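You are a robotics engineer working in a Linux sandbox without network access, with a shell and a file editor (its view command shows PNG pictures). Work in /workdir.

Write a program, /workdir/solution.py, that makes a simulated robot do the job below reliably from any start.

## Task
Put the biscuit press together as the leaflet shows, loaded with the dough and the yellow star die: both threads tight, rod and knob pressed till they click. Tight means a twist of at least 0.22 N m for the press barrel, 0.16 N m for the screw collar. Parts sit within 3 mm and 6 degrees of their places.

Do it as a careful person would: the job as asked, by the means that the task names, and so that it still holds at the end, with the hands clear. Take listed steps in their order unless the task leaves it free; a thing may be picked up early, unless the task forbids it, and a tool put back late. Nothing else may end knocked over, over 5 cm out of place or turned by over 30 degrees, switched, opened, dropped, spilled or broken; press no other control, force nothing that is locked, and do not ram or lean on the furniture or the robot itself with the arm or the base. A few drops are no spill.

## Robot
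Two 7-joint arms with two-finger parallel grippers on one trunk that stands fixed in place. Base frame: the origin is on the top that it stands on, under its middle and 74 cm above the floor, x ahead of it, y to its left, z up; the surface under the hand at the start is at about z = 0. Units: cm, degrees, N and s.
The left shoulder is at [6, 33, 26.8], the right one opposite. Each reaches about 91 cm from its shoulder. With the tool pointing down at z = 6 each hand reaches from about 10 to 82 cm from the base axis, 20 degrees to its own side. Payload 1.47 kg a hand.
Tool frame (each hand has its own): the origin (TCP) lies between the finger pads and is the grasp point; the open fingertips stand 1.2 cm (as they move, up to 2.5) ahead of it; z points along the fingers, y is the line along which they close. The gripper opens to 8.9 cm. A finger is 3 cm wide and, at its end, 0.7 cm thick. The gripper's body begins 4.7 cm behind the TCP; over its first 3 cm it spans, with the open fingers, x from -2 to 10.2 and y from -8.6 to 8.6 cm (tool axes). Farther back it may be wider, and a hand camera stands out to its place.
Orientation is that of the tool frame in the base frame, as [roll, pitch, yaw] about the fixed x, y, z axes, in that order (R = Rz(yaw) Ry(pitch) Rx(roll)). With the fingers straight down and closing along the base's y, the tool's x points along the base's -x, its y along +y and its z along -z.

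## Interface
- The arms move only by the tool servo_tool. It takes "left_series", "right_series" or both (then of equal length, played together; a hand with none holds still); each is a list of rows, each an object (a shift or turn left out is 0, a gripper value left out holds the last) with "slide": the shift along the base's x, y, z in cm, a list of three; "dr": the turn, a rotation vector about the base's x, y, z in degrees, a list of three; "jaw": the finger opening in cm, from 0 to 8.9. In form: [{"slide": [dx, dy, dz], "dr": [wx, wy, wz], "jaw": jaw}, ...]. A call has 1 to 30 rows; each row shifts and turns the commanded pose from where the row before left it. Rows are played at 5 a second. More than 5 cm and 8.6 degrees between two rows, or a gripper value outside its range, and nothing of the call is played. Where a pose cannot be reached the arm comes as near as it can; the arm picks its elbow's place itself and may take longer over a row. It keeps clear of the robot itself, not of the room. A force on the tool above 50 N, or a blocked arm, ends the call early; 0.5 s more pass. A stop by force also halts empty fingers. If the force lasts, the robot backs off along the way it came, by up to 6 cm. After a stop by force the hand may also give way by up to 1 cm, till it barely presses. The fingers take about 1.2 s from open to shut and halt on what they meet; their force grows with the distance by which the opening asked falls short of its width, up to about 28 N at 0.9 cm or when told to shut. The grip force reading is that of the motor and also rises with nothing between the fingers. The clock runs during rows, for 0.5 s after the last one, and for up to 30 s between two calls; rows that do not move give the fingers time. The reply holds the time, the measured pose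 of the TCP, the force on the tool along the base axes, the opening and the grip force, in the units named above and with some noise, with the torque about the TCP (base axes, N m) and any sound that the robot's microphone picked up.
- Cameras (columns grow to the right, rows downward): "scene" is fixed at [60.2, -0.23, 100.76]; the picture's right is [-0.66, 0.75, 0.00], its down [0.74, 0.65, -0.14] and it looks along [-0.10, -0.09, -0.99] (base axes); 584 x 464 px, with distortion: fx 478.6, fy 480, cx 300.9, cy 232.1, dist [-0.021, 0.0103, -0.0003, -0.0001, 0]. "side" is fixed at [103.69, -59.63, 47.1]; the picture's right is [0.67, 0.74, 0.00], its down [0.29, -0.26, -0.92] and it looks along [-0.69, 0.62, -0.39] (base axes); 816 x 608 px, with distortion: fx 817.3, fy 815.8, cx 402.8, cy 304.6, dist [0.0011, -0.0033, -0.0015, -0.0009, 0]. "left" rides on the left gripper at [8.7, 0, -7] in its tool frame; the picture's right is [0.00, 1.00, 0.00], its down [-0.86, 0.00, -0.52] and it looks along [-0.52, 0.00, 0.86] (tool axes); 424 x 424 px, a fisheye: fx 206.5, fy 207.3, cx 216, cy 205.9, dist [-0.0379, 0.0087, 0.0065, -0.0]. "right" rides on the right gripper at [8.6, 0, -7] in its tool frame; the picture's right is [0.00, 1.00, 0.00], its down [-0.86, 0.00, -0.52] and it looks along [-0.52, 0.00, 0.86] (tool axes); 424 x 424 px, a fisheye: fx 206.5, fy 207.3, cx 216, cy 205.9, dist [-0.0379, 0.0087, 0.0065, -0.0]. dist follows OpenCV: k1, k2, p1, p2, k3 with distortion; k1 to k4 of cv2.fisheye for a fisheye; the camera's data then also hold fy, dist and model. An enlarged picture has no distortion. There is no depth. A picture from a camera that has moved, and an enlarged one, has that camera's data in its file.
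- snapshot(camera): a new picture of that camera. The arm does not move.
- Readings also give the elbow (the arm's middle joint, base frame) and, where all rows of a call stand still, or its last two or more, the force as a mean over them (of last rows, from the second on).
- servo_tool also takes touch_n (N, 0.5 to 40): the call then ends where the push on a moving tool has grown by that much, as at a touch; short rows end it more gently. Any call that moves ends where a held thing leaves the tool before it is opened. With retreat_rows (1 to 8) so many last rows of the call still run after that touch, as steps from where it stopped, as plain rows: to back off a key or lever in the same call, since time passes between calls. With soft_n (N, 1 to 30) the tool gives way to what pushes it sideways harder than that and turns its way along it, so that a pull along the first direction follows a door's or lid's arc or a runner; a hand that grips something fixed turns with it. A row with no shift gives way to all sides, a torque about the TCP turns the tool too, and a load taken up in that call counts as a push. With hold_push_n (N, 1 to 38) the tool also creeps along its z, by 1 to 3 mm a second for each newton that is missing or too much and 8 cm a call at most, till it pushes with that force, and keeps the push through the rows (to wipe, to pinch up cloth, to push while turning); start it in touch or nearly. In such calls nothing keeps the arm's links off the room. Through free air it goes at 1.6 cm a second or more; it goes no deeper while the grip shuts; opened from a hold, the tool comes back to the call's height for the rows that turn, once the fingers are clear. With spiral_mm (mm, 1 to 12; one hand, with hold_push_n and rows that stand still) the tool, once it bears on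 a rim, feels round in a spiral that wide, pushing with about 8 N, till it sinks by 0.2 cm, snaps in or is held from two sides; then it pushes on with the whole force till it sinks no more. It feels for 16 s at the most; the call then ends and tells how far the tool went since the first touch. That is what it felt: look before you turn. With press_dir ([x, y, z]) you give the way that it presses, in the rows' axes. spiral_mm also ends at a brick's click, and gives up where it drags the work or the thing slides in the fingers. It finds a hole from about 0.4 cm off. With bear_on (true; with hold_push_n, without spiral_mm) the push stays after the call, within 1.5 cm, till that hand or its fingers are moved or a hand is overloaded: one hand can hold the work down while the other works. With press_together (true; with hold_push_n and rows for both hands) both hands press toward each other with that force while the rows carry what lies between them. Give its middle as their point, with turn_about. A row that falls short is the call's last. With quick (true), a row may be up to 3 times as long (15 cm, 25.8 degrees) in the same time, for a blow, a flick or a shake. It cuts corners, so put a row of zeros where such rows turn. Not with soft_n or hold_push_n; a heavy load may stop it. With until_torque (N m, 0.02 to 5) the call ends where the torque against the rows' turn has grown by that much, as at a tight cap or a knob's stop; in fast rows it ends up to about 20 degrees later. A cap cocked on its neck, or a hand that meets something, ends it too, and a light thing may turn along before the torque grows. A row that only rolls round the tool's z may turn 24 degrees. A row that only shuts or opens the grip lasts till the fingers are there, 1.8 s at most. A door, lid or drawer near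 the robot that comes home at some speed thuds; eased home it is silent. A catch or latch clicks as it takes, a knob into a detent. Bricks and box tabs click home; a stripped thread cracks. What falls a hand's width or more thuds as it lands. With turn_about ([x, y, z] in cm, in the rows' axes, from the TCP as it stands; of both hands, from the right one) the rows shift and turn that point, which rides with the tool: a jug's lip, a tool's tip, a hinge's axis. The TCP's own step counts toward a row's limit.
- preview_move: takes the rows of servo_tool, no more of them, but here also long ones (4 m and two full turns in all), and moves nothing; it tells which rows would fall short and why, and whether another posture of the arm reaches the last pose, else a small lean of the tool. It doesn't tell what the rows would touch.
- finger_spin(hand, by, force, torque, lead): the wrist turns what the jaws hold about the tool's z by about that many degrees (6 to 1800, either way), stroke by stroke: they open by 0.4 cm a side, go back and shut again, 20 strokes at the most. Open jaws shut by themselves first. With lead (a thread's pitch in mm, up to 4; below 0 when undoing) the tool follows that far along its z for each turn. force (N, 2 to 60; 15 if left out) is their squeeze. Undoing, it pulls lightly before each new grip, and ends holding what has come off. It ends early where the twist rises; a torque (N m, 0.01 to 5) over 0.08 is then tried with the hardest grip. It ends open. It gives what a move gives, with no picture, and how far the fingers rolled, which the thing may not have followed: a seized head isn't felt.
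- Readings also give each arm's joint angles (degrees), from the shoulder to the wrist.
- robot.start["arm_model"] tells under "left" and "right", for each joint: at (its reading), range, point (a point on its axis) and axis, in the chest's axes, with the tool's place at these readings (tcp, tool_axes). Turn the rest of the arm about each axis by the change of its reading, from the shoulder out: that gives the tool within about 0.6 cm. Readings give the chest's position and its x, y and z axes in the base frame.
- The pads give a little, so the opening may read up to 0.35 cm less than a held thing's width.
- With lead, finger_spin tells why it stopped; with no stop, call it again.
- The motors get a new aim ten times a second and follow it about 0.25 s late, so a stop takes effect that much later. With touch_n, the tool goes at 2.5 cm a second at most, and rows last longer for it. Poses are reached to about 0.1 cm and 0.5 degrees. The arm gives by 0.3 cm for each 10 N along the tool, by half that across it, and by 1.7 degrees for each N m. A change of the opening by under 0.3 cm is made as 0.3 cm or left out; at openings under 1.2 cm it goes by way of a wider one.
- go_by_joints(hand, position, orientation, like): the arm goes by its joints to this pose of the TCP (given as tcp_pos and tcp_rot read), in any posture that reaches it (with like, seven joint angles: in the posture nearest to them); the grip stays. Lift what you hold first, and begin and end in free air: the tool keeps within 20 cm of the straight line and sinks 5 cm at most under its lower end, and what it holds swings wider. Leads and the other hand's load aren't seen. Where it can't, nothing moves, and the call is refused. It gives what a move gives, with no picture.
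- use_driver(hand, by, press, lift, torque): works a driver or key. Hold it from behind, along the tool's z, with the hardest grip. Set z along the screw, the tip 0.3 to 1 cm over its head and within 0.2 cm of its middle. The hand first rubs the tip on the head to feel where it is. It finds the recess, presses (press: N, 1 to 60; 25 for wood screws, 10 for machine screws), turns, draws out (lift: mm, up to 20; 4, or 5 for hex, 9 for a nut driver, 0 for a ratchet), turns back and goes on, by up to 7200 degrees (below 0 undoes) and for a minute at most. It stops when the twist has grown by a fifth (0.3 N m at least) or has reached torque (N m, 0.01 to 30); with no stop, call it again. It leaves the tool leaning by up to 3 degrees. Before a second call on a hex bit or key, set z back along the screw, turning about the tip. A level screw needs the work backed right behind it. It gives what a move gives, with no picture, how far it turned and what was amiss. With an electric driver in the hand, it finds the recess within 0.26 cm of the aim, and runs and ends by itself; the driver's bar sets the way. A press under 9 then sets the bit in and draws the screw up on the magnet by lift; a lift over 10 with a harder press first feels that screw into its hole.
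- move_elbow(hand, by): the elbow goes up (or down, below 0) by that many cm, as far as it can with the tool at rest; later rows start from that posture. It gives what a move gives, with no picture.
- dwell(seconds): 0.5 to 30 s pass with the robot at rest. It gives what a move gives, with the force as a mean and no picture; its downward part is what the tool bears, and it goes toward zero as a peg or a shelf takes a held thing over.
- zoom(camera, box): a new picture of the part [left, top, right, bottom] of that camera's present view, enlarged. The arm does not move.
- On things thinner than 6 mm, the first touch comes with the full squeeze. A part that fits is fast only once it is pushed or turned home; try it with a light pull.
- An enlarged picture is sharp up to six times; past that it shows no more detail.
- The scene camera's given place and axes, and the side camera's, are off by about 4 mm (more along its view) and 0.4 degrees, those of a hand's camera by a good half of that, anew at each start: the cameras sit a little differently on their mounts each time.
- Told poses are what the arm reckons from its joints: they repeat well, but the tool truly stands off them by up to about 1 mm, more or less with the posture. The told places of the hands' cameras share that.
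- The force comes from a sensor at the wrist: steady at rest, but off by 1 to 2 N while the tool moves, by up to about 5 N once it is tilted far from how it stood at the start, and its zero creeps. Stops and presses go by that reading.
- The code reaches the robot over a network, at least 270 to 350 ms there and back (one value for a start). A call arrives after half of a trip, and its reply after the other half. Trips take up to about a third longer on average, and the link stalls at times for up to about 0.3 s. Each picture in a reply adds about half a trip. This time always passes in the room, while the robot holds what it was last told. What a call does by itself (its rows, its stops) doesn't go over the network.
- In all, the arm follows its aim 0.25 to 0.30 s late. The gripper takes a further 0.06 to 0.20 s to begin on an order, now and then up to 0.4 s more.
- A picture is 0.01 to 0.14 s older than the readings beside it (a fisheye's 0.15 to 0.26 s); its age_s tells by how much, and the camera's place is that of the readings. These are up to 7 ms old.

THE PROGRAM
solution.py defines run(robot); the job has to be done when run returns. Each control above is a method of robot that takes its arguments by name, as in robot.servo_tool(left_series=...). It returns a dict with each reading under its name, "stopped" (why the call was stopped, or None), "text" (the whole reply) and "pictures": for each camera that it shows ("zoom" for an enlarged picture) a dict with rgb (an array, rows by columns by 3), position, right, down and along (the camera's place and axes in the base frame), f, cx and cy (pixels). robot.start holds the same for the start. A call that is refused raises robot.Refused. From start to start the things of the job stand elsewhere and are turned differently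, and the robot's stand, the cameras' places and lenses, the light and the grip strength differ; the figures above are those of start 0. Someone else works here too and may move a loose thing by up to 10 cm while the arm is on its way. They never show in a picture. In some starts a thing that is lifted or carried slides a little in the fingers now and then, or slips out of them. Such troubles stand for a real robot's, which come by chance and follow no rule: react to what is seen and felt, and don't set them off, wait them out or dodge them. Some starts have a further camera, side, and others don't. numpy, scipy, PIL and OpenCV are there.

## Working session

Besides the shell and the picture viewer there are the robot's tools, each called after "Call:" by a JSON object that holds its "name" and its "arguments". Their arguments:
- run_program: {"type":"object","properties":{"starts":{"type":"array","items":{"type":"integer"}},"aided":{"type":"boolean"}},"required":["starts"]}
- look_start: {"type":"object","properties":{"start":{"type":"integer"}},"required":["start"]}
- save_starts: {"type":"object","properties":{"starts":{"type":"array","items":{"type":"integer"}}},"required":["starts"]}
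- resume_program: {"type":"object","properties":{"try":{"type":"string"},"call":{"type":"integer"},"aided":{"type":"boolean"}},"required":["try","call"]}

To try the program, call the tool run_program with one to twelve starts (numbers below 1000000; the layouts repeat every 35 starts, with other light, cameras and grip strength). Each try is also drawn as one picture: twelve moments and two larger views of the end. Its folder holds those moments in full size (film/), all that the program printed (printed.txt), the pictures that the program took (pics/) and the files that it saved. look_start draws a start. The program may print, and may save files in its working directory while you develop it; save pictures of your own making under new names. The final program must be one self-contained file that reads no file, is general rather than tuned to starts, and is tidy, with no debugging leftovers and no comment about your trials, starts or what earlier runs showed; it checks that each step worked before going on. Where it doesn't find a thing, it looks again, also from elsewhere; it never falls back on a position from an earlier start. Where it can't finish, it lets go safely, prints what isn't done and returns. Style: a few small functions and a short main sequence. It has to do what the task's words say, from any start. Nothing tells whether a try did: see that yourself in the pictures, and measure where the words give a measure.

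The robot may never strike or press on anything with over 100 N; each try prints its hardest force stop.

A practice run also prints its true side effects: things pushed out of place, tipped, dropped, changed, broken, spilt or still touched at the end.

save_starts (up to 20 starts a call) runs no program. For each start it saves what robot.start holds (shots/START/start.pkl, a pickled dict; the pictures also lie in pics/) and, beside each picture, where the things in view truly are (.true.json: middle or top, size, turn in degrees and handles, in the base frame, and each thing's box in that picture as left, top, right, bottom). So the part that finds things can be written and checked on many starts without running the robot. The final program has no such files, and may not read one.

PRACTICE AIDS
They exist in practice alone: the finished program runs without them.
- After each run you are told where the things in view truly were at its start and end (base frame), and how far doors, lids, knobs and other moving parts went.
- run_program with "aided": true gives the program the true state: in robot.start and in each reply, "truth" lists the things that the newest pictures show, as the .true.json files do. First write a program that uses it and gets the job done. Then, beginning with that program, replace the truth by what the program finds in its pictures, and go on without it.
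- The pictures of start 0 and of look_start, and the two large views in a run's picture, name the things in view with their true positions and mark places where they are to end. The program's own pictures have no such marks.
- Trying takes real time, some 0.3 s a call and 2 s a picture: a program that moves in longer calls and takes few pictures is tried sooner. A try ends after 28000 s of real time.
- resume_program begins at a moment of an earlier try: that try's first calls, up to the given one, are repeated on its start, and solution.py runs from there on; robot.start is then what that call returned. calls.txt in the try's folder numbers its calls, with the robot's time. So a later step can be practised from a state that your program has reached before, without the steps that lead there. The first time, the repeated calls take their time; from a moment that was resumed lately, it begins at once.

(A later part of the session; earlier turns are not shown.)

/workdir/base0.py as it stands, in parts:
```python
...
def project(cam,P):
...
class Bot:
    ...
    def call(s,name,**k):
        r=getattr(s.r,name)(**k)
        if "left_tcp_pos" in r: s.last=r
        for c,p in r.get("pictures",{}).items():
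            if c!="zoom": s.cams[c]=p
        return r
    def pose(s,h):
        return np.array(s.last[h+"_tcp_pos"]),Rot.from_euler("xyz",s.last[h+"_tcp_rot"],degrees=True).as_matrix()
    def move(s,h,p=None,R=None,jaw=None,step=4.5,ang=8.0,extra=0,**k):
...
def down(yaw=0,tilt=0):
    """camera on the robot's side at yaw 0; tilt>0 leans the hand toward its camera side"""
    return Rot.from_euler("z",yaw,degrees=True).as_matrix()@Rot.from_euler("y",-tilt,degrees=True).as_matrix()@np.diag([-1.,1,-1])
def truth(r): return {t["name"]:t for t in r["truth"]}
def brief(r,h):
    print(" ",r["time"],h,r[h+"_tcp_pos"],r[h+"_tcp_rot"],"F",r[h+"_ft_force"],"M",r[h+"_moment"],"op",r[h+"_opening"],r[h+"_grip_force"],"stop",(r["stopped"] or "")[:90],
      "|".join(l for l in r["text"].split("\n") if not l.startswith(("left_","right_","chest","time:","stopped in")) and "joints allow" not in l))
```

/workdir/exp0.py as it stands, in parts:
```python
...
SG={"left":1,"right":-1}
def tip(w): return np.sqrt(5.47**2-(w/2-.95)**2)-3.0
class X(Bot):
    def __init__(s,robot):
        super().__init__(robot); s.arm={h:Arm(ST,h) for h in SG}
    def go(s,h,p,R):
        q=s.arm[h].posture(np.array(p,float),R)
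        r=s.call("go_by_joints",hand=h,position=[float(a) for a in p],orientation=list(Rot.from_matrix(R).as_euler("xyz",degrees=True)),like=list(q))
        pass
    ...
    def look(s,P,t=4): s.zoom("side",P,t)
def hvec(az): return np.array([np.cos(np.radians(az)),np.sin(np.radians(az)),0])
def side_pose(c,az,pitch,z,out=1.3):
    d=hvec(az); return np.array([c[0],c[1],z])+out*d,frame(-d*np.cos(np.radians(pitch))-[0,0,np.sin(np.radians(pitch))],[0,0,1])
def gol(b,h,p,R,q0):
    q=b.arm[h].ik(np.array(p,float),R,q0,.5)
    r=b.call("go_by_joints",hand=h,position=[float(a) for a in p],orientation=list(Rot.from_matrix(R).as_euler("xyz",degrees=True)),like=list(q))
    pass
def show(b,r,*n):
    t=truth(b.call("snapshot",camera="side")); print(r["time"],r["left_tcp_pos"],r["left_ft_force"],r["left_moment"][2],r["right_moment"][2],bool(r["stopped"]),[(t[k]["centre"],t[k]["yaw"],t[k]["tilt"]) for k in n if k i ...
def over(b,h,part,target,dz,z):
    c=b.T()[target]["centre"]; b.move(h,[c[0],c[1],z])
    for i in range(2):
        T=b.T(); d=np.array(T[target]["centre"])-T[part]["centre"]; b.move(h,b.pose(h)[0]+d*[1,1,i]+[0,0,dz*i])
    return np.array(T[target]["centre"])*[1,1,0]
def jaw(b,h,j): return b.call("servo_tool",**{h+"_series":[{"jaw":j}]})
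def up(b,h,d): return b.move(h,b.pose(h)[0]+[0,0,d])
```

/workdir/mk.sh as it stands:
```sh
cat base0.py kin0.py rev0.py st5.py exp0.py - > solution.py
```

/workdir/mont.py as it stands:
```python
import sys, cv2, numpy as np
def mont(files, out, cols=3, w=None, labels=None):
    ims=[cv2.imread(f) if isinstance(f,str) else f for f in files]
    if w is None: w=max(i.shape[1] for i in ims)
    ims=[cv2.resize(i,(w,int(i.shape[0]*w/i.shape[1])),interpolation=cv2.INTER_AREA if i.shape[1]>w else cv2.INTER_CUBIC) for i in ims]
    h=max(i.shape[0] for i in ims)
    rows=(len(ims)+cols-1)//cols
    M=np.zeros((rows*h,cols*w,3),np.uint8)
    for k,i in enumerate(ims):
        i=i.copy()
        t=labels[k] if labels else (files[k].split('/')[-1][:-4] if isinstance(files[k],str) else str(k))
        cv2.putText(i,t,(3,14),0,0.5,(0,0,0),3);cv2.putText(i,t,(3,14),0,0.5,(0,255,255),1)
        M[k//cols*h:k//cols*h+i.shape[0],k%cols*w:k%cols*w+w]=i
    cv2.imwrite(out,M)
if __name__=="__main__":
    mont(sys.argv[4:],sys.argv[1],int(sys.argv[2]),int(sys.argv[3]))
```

Call:
{"name": "resume_program", "arguments": {"try": "runs/007_start5", "call": 120, "aided": true}}

```text
start 5: the program ran to its end; ended at 377 s after 109 calls; force stops 0; side effects: none; picture: runs/010_start5/film.png
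truly, at the start (base frame, cm): press foot ring middle [46.7, -4.3, 1.7], turned 65.0 degrees; star die middle [50.4, -27.8, 2.4], turned 95.0 degrees; chilled dough log middle [40.1, -26.2, 4.1], turned 73.0 degrees; piston middle [55.1, 9.5, 2.8], turned 9.0 degrees; long spring middle [35.0, 12.5, 3.8], turned 76.0 degrees; press barrel middle [42.7, -35.1, 3.5], turned 84.0 degrees; plunger rod middle [37.7, 20.8, 6.3], turned 95.0 degrees; screw collar middle [43.7, 18.3, 2.3], turned -30.0 degrees; palm knob middle [45.9, 27.7, 1.6], turned 166.0 degrees; plunger board middle [46.0, 16.5, 1.7], turned 95.0 degrees; biscuit press leaflet middle [19.4, 0.0, 13.3], turned 93.0 degrees; flower die middle [53.9, -21.5, 2.4], turned 95.0 degrees; die board middle [45.9, -28.3, 1.0], turned 95.0 degrees; heart die middle [54.9, -33.5, 2.4], turned 95.0 degrees
truly, at the end (base frame, cm): press foot ring middle [47.8, -7.7, 1.7], turned -93.0 degrees; star die middle [47.8, -7.7, 1.8], turned -61.0 degrees; chilled dough log middle [47.9, -7.7, 5.2], turned 78.0 degrees; piston middle [47.8, -7.6, 10.1], turned 9.0 degrees; long spring middle [35.0, 12.5, 3.8], turned 76.0 degrees; press barrel middle [47.8, -7.7, 7.4], turned 146.0 degrees; plunger rod middle [47.8, -7.6, 15.6], turned 95.0 degrees; screw collar middle [47.8, -7.7, 13.2], turned -28.0 degrees; palm knob middle [45.9, 27.7, 1.6], turned 166.0 degrees; die board middle [45.9, -28.3, 1.0], turned 95.0 degrees; heart die middle [54.9, -33.5, 2.4], turned 95.0 degrees; flower die middle [53.9, -21.5, 2.4], turned 95.0 degrees; biscuit press leaflet middle [19.4, 0.0, 13.3], turned 93.0 degrees; plunger board middle [46.0, 16.5, 1.7], turned 95.0 degrees
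    press barrel [[47.8, -7.6, 7.4], 146.0, 0]
    press barrel [[47.8, -7.6, 7.4], 146.0, 0]
239.1 [47.85, -7.59, 12.97] [-0.7, 0.2, 0.1] 0.39 -0.42 False [([47.8, -7.6, 7.4], 145.0, 0), ([47.8, -7.6, 1.7], -94.0, 0)] []
  264.1 right [40.15, -26.21, 8.45] [179.7, -0.1, 0.2] F [0.6, 0.1, 1.9] M [0.01, 0.01, 0.01] op 3.65 3.1 stop  
  279.0 right [47.79, -7.5, 15.38] [-179.9, 0.0, 0.1] F [0.2, 0.2, -0.6] M [-0.03, 0.04, 0.01] op 3.6 2.7 stop  
    piston [[47.8, -7.7, 10.1], 8.0, 0]
    chilled dough log [[47.8, -7.6, 5.2], 78.0, 0]
    press barrel [[47.8, -7.6, 7.4], 145.0, 0]
329.6 [47.93, -7.72, 19.16] [-0.7, 0.2, 2.6] 0.0 0.0 True [([47.8, -7.7, 15.6], 95.0, 0)] []
334.7 [48.06, -7.75, 18.98] [-1.0, 1.7, 6.9] 0.0 0.0 True [([47.9, -7.8, 15.5], 96.0, 1), ([47.9, -7.8, 10.1], 11.0, 1)] []
337.8 [47.96, -7.74, 19.06] [0.1, 0.1, 1.2] 0.01 0.0 True [([47.8, -7.8, 15.6], 96.0, 1), ([47.8, -7.8, 10.1], 11.0, 1)] []
342.7 [47.94, -7.77, 19.02] [0.2, 0.4, 1.4] 0.0 0.0 True [([47.8, -7.8, 15.6], 96.0, 1), ([47.7, -7.8, 10.1], 11.0, 1)] []
    plunger rod [[47.7, -7.8, 15.6], 96.0, 0]
    screw collar [[43.6, 18.3, 2.3], -30.0, 0]
370.8 [47.73, -7.79, 17.69] [0.4, -0.3, -0.5] 0.01 0.0 False [([47.7, -7.8, 16.4], -30.0, 0)] []
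    screw collar [[47.8, -7.7, 13.2], -28.0, 0]
    plunger rod [[47.8, -7.6, 15.6], 95.0, 0]
```

```bash
cd /workdir; head -16 runs/010_start5/printed.txt | cut -c1-200; tail -1 runs/010_start5/calls.txt
```

```text
    press barrel [[47.8, -7.6, 7.4], 146.0, 0]
    press barrel [[47.8, -7.6, 7.4], 146.0, 0]
239.1 [47.85, -7.59, 12.97] [-0.7, 0.2, 0.1] 0.39 -0.42 False [([47.8, -7.6, 7.4], 145.0, 0), ([47.8, -7.6, 1.7], -94.0, 0)] []
  264.1 right [40.15, -26.21, 8.45] [179.7, -0.1, 0.2] F [0.6, 0.1, 1.9] M [0.01, 0.01, 0.01] op 3.65 3.1 stop  
  279.0 right [47.79, -7.5, 15.38] [-179.9, 0.0, 0.1] F [0.2, 0.2, -0.6] M [-0.03, 0.04, 0.01] op 3.6 2.7 stop  
    piston [[47.8, -7.7, 10.1], 8.0, 0]
    chilled dough log [[47.8, -7.6, 5.2], 78.0, 0]
    press barrel [[47.8, -7.6, 7.4], 145.0, 0]
329.6 [47.93, -7.72, 19.16] [-0.7, 0.2, 2.6] 0.0 0.0 True [([47.8, -7.7, 15.6], 95.0, 0)] []
334.7 [48.06, -7.75, 18.98] [-1.0, 1.7, 6.9] 0.0 0.0 True [([47.9, -7.8, 15.5], 96.0, 1), ([47.9, -7.8, 10.1], 11.0, 1)] []
337.8 [47.96, -7.74, 19.06] [0.1, 0.1, 1.2] 0.01 0.0 True [([47.8, -7.8, 15.6], 96.0, 1), ([47.8, -7.8, 10.1], 11.0, 1)] []
342.7 [47.94, -7.77, 19.02] [0.2, 0.4, 1.4] 0.0 0.0 True [([47.8, -7.8, 15.6], 96.0, 1), ([47.7, -7.8, 10.1], 11.0, 1)] []
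    plunger rod [[47.7, -7.8, 15.6], 96.0, 0]
    screw collar [[43.6, 18.3, 2.3], -30.0, 0]
370.8 [47.73, -7.79, 17.69] [0.4, -0.3, -0.5] 0.01 0.0 False [([47.7, -7.8, 16.4], -30.0, 0)] []
    screw collar [[47.8, -7.7, 13.2], -28.0, 0]
229 376.6 s zoom
```

```bash
cd /workdir; grep -n " 32[89]\.\| 33[0-9]\." runs/010_start5/calls.txt | head -5; cat >> exp0.py <<'EOF'
def said(r): return [l[:150] for l in r["text"].split("\n") if not l.startswith(("left_","right_","chest","time:")) and "joints allow" not in l]
EOF
bash mk.sh <<'EOF'
def run(robot):
    b=X(robot); h="left"
    for f in (25,38):
        r=b.move(h,b.pose(h)[0]-[0,0,2.0],step=.1,touch_n=f); show(b,r,"plunger rod","piston"); print(said(r),[k for k in r if not k.startswith(("left","right"))])
    show(b,up(b,h,.6),"plunger rod","piston"); up(b,h,-.6)
    jaw(b,h,3); up(b,h,12); T=b.T("plunger rod","screw collar")
    top=T["plunger rod"]["centre"][2]+5.25; cc=np.array(T["screw collar"]["centre"])
    p=np.array([cc[0],cc[1],1.4+tip(5.8)]); b.move(h,[cc[0],cc[1],28],jaw=7.5); b.move(h,p); jaw(b,h,0); up(b,h,23); c=over(b,h,"screw collar","plunger rod",5.25+1.25+.3,27)
    b.move(h,b.pose(h)[0]-[0,0,6],step=.3,touch_n=4); jaw(b,h,7.5); up(b,h,12); b.go(h,[45,20,30],down(180))
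    c=np.array(b.T()["press barrel"]["centre"])*[1,1,0]
    p,R=side_pose(c,-85,12,7.0)
    gol(b,"right",p+hvec(-85)*7+[0,0,12],R,[0,20,0,110,90,70,-140]); b.move("right",p+hvec(-85)*7,jaw=8.0); r=b.move("right",p,step=1); jaw(b,"right",0)
    T=b.T("screw collar","press barrel"); c=np.array(T["press barrel"]["centre"])*[1,1,0]; z=T["screw collar"]["centre"][2]-.35
    def pose(az,z):
        R=down(az-180,40); return c+[0,0,z]-R[:,2]*1.2,R
    def swing(a,z,**k):
        p=b.pose(h)[0]; n=int(abs(a)/6)
        return b.call("servo_tool",left_series=[{"dr":[0,0,a/n],"slide":[0,0,(z)/n]}]*n,turn_about=list((c-p)*[1,1,0]),**k)
    p,R=pose(135,z); b.go(h,p-R[:,2]*8,R); b.move(h,p,jaw=7.8); b.look(c+[0,0,15],2.5)
    for i in range(12):
        jaw(b,h,0); r=swing(-120,-.1-.1*(i<2),until_torque=.2); show(b,r,"screw collar","press barrel")
        if i==0: print(r["left_joint angles"],said(r)); b.look(c+[0,0,15],2.5)
        if r["stopped"]: print(said(r)); break
        jaw(b,h,7.8); swing(120,0); z=b.T()["screw collar"]["centre"][2]-.35; b.move(h,*pose(135,z))
    for i in range(4):
        r=b.call("servo_tool",left_series=[{"dr":[0,0,-1]}]*3+[{}]*3,turn_about=list((c-b.pose(h)[0])*[1,1,0])); show(b,r,"screw collar")
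        if r["left_moment"][2]>.27: break
    jaw(b,h,7.8); b.move(h,b.pose(h)[0]-b.pose(h)[1][:,2]*8); up(b,h,8); b.go(h,[45,15,30],down(180))
    T=b.T(); p=np.array(T["long spring"]["centre"])+[0,0,2.8-1.5+tip(2)]; b.move(h,p+[0,0,18],jaw=4); b.move(h,p); brief(jaw(b,h,0),h); up(b,h,22)
    over(b,h,"long spring","plunger rod",5.25+2.8+.3,30); b.look(c+[0,0,21],3); show(b,b.move(h,b.pose(h)[0]-[0,0,7.5],step=.3,touch_n=3),"long spring"); jaw(b,h,4); up(b,h,12); T=b.T("long spring","screw collar","plunger rod"); b.look(c+[0,0,18],3)
    p=np.array(T["palm knob"]["centre"])+[0,0,-.1+tip(4)]; b.move(h,p+[0,0,26],jaw=6); b.move(h,p); jaw(b,h,0); up(b,h,26)
    over(b,h,"palm knob","plunger rod",5.25+1.6+.3,28); b.look(c+[0,0,21],3)
    for f in (3,10,18):
        r=b.move(h,b.pose(h)[0]-[0,0,2.0],step=.1,touch_n=f); show(b,r,"palm knob","long spring"); print(said(r)[1:])
    b.look(c+[0,0,21],3)
EOF
```

```text
197:197 329.6 s servo_tool
198:198 330.0 s snapshot
199:199 334.7 s servo_tool
200:200 335.1 s snapshot
201:201 337.8 s servo_tool
```

Call:
{"name": "resume_program", "arguments": {"try": "runs/010_start5", "call": 198, "aided": true}}

```text
start 5: the program ran to its end; ended at 510 s after 107 calls; force stops 0; side effects: press barrel is still touched; picture: runs/011_start5/film.png
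truly, at the start (base frame, cm): press foot ring middle [46.7, -4.3, 1.7], turned 65.0 degrees; star die middle [50.4, -27.8, 2.4], turned 95.0 degrees; chilled dough log middle [40.1, -26.2, 4.1], turned 73.0 degrees; piston middle [55.1, 9.5, 2.8], turned 9.0 degrees; long spring middle [35.0, 12.5, 3.8], turned 76.0 degrees; press barrel middle [42.7, -35.1, 3.5], turned 84.0 degrees; plunger rod middle [37.7, 20.8, 6.3], turned 95.0 degrees; screw collar middle [43.7, 18.3, 2.3], turned -30.0 degrees; palm knob middle [45.9, 27.7, 1.6], turned 166.0 degrees; plunger board middle [46.0, 16.5, 1.7], turned 95.0 degrees; biscuit press leaflet middle [19.4, 0.0, 13.3], turned 93.0 degrees; flower die middle [53.9, -21.5, 2.4], turned 95.0 degrees; die board middle [45.9, -28.3, 1.0], turned 95.0 degrees; heart die middle [54.9, -33.5, 2.4], turned 95.0 degrees
truly, at the end (base frame, cm): press foot ring middle [47.7, -7.8, 1.7], turned -91.0 degrees; star die middle [47.8, -7.9, 1.8], turned -59.0 degrees; chilled dough log middle [47.8, -7.8, 5.2], turned 81.0 degrees; piston middle [47.8, -7.8, 10.1], turned 13.0 degrees; long spring middle [47.7, -7.8, 17.1], turned 75.0 degrees; press barrel middle [47.7, -7.8, 7.4], turned 148.0 degrees; plunger rod middle [47.8, -7.8, 15.6], turned 100.0 degrees; screw collar middle [47.7, -7.8, 13.0], turned 100.0 degrees; palm knob middle [41.2, 30.1, 1.6], turned 164.0 degrees; flower die middle [53.9, -21.5, 2.4], turned 95.0 degrees; die board middle [45.9, -28.3, 1.0], turned 95.0 degrees; heart die middle [54.9, -33.5, 2.4], turned 95.0 degrees; plunger board middle [46.0, 16.5, 1.7], turned 95.0 degrees; biscuit press leaflet middle [18.8, -1.2, 13.3], turned 95.0 degrees
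335.1 [48.18, -7.84, 18.77] [-3.3, 4.2, 22.0] -0.02 0.0 False [([48.0, -7.8, 15.5], 97.0, 1), ([47.9, -7.8, 10.1], 12.0, 1)] []
['heard: snap'] ['stopped', 'text', 'time', 'chest position', 'chest axes', 'heard', 'truth', 'pictures']
340.5 [48.27, -7.83, 16.9] [-2.7, 4.2, 24.3] -0.03 0.0 False [([47.9, -7.9, 15.5], 99.0, 1), ([47.8, -7.9, 10.1], 13.0, 1)] []
[] ['stopped', 'text', 'time', 'chest position', 'chest axes', 'truth', 'pictures']
342.3 [48.23, -7.82, 16.9] [1.0, 1.0, 15.2] -0.01 0.0 False [([47.9, -7.9, 15.5], 99.0, 0), ([47.8, -7.9, 10.1], 13.0, 0)] []
    plunger rod [[47.8, -7.8, 15.6], 100.0, 0]
    screw collar [[43.6, 18.3, 2.3], -30.0, 0]
    screw collar [[47.7, -7.8, 13.2], -28.0, 0]
    press barrel [[47.7, -7.8, 7.4], 147.0, 0]
406.9 [48.46, -7.64, 13.73] [0.3, 4.7, -1.8] 0.15 -0.05 False [([47.7, -7.9, 13.1], -149.0, 0), ([47.7, -7.8, 7.4], 147.0, 0)] []
[3.4, 71.1, 67.9, 55.4, -24.5, 98.7, 69.6] []
424.6 [48.39, -7.34, 13.53] [0.5, 1.4, -1.6] 0.06 0.02 True [([47.7, -7.8, 13.0], 111.0, 0), ([47.7, -7.8, 7.4], 147.0, 0)] []
['stopped in row 18 (left hand): the torque grew by the amount asked; the commanded pose is now the measured one']
427.3 [48.42, -7.35, 13.53] [0.3, -0.5, -1.8] 0.11 -0.07 False [([47.7, -7.8, 13.0], 108.0, 0)] []
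430.9 [48.43, -7.38, 13.53] [0.1, 0.9, -2.1] 0.14 -0.04 False [([47.7, -7.8, 13.0], 105.0, 0)] []
433.5 [48.44, -7.45, 13.54] [0.7, 0.6, -1.9] 0.1 -0.04 False [([47.7, -7.8, 13.0], 102.0, 0)] []
437.1 [48.47, -7.48, 13.56] [0.2, 1.4, -2.0] 0.18 -0.07 False [([47.7, -7.8, 13.0], 99.0, 0)] []
  452.3 left [35.05, 12.48, 7.62] [-179.9, 0.1, -0.2] F [-0.2, -0.1, 0.0] M [0.0, -0.02, 0.0] op 1.91 27.8 stop  
468.8 [47.75, -7.8, 20.87] [0.1, 0.0, 0.3] 0.0 -0.02 True [([47.7, -7.8, 17.1], 75.0, 0)] []
    long spring [[47.7, -7.8, 17.1], 75.0, 0]
    screw collar [[47.7, -7.8, 13.0], 100.0, 0]
    plunger rod [[47.8, -7.8, 15.6], 100.0, 0]
497.4 [49.53, -18.13, 26.04] [0.3, 0.0, -0.1] 0.01 -0.06 False [([41.2, 30.1, 1.6], 164.0, 0), ([47.7, -7.8, 17.1], 75.0, 0)] []
[]
502.8 [49.51, -18.08, 24.02] [0.0, 0.1, -0.2] 0.0 -0.04 False [([41.2, 30.1, 1.6], 164.0, 0), ([47.7, -7.8, 17.1], 75.0, 0)] []
[]
508.5 [49.47, -18.12, 22.05] [0.3, -0.4, 0.1] 0.01 -0.06 False [([41.2, 30.1, 1.6], 164.0, 0), ([47.7, -7.8, 17.1], 75.0, 0)] []
[]
```

```bash
cd /workdir; head -9 runs/011_start5/printed.txt | cut -c1-420; python3 mont.py v/a.png 3 520 $(ls runs/011_start5/pics/*zoom.png | tail -6)
```

```text
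335.1 [48.18, -7.84, 18.77] [-3.3, 4.2, 22.0] -0.02 0.0 False [([48.0, -7.8, 15.5], 97.0, 1), ([47.9, -7.8, 10.1], 12.0, 1)] []
['heard: snap'] ['stopped', 'text', 'time', 'chest position', 'chest axes', 'heard', 'truth', 'pictures']
340.5 [48.27, -7.83, 16.9] [-2.7, 4.2, 24.3] -0.03 0.0 False [([47.9, -7.9, 15.5], 99.0, 1), ([47.8, -7.9, 10.1], 13.0, 1)] []
[] ['stopped', 'text', 'time', 'chest position', 'chest axes', 'truth', 'pictures']
342.3 [48.23, -7.82, 16.9] [1.0, 1.0, 15.2] -0.01 0.0 False [([47.9, -7.9, 15.5], 99.0, 0), ([47.8, -7.9, 10.1], 13.0, 0)] []
    plunger rod [[47.8, -7.8, 15.6], 100.0, 0]
    screw collar [[43.6, 18.3, 2.3], -30.0, 0]
    screw collar [[47.7, -7.8, 13.2], -28.0, 0]
    press barrel [[47.7, -7.8, 7.4], 147.0, 0]
```

View /workdir/v/a.png

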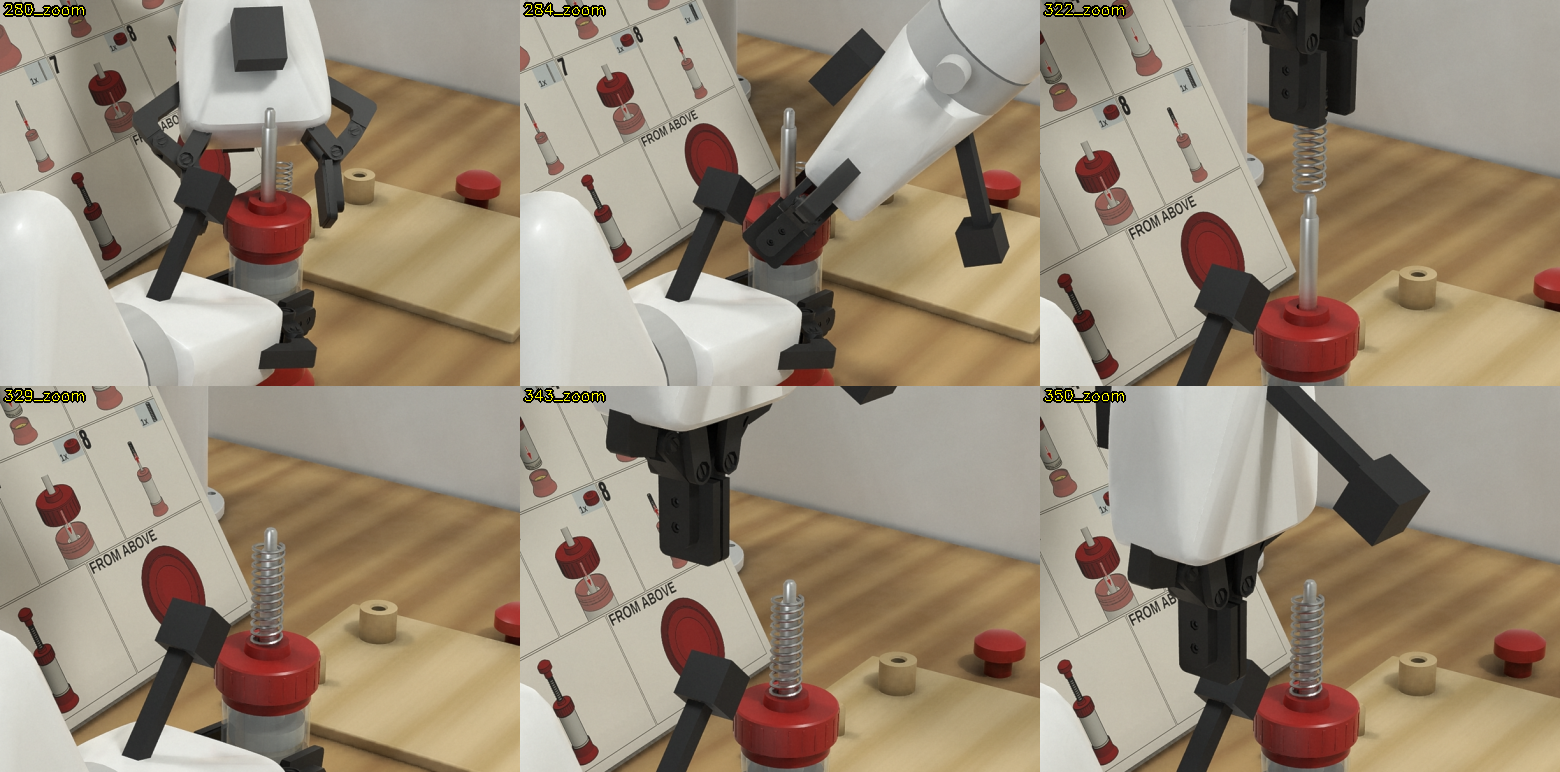

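```bash
cd /workdir
cat base0.py kin0.py rev0.py exp0.py | sed 's/Arm(ST,h)/Arm(robot.start,h)/' > solution.py; cat >> solution.py <<'EOF'
import json
def handcam(b,h):
    c=dict(b.r.start["pictures"][h]); s=b.r.start
    p0=np.array(s[h+"_tcp_pos"]); R0=Rot.from_euler("xyz",s[h+"_tcp_rot"],degrees=True).as_matrix(); p,R=b.pose(h); Q=R@R0.T
    c["position"]=p+Q@(c["position"]-p0)
    for k in("right","down","along"): c[k]=Q@c[k]
    return c
def zoom(b,c,P,rad):
    cam=handcam(b,c) if c in SG else b.cams[c]; H,W=cam["rgb"].shape[:2]
    u=project(cam,P); w=max(W/12,cam["f"]*rad/np.linalg.norm(P-cam["position"])*W/H); hh=w*H/W
    u=np.clip(u,[w,hh],[W-w,H-hh])
    r=b.call("zoom",camera=c,box=[float(u[0]-w),float(u[1]-hh),float(u[0]+w),float(u[1]+hh)]); return r
def run(robot):
    b=X(robot); D=[]; T=truth(robot.start)
    def keep(kind,name,r,c="zoom"):
        T.update(truth(r)); D.append(dict(kind=kind,name=name,pic=r["pictures"][c],truth=dict(T),read={k:v for k,v in r.items() if k.startswith(("left","right"))},last={k:v for k,v in b.last.items() if k.startswith(("left","right"))}))
    for h in SG: b.go(h,[35,38*SG[h],32],down(180))
    keep("scene","all",b.call("snapshot",camera="scene"),"scene")
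    names=["press foot ring","star die","press barrel","chilled dough log","piston","plunger rod","screw collar","long spring","palm knob"]
    for n in names: keep("scenezoom",n,zoom(b,"scene",np.array(T[n]["centre"]),8))
    for h in SG:
        for j in(7,2):
            b.move(h,jaw=j,extra=6); p,R=b.pose(h); keep("fingers",h,zoom(b,h,p+R[:,2],5.5))
        b.move(h,jaw=8.9)
    for n in names:
        h="right" if names.index(n)<4 else "left"
        if n=="piston": b.go("right",[35,-38,32],down(180))
        c=np.array(T[n]["centre"]); z=max(c[2]+12,15)
        for i,yaw in enumerate((140,220)):
            if i==0: b.go(h,[c[0],c[1],z+3],down(yaw))
            b.move(h,[c[0],c[1],z],down(yaw)); keep("close",n,zoom(b,h,c,7.5 if n in("press barrel","plunger rod") else 5.5))
        if n in("press foot ring","star die","screw collar"): keep("fish",n,b.call("snapshot",camera=h),h)
    for d in D: d["pic"]["rgb"]=cv2.imencode(".png",d["pic"]["rgb"])[1]
    pickle.dump(D,open("survey.pkl","wb"))
EOF
```

```text
(no output)
```

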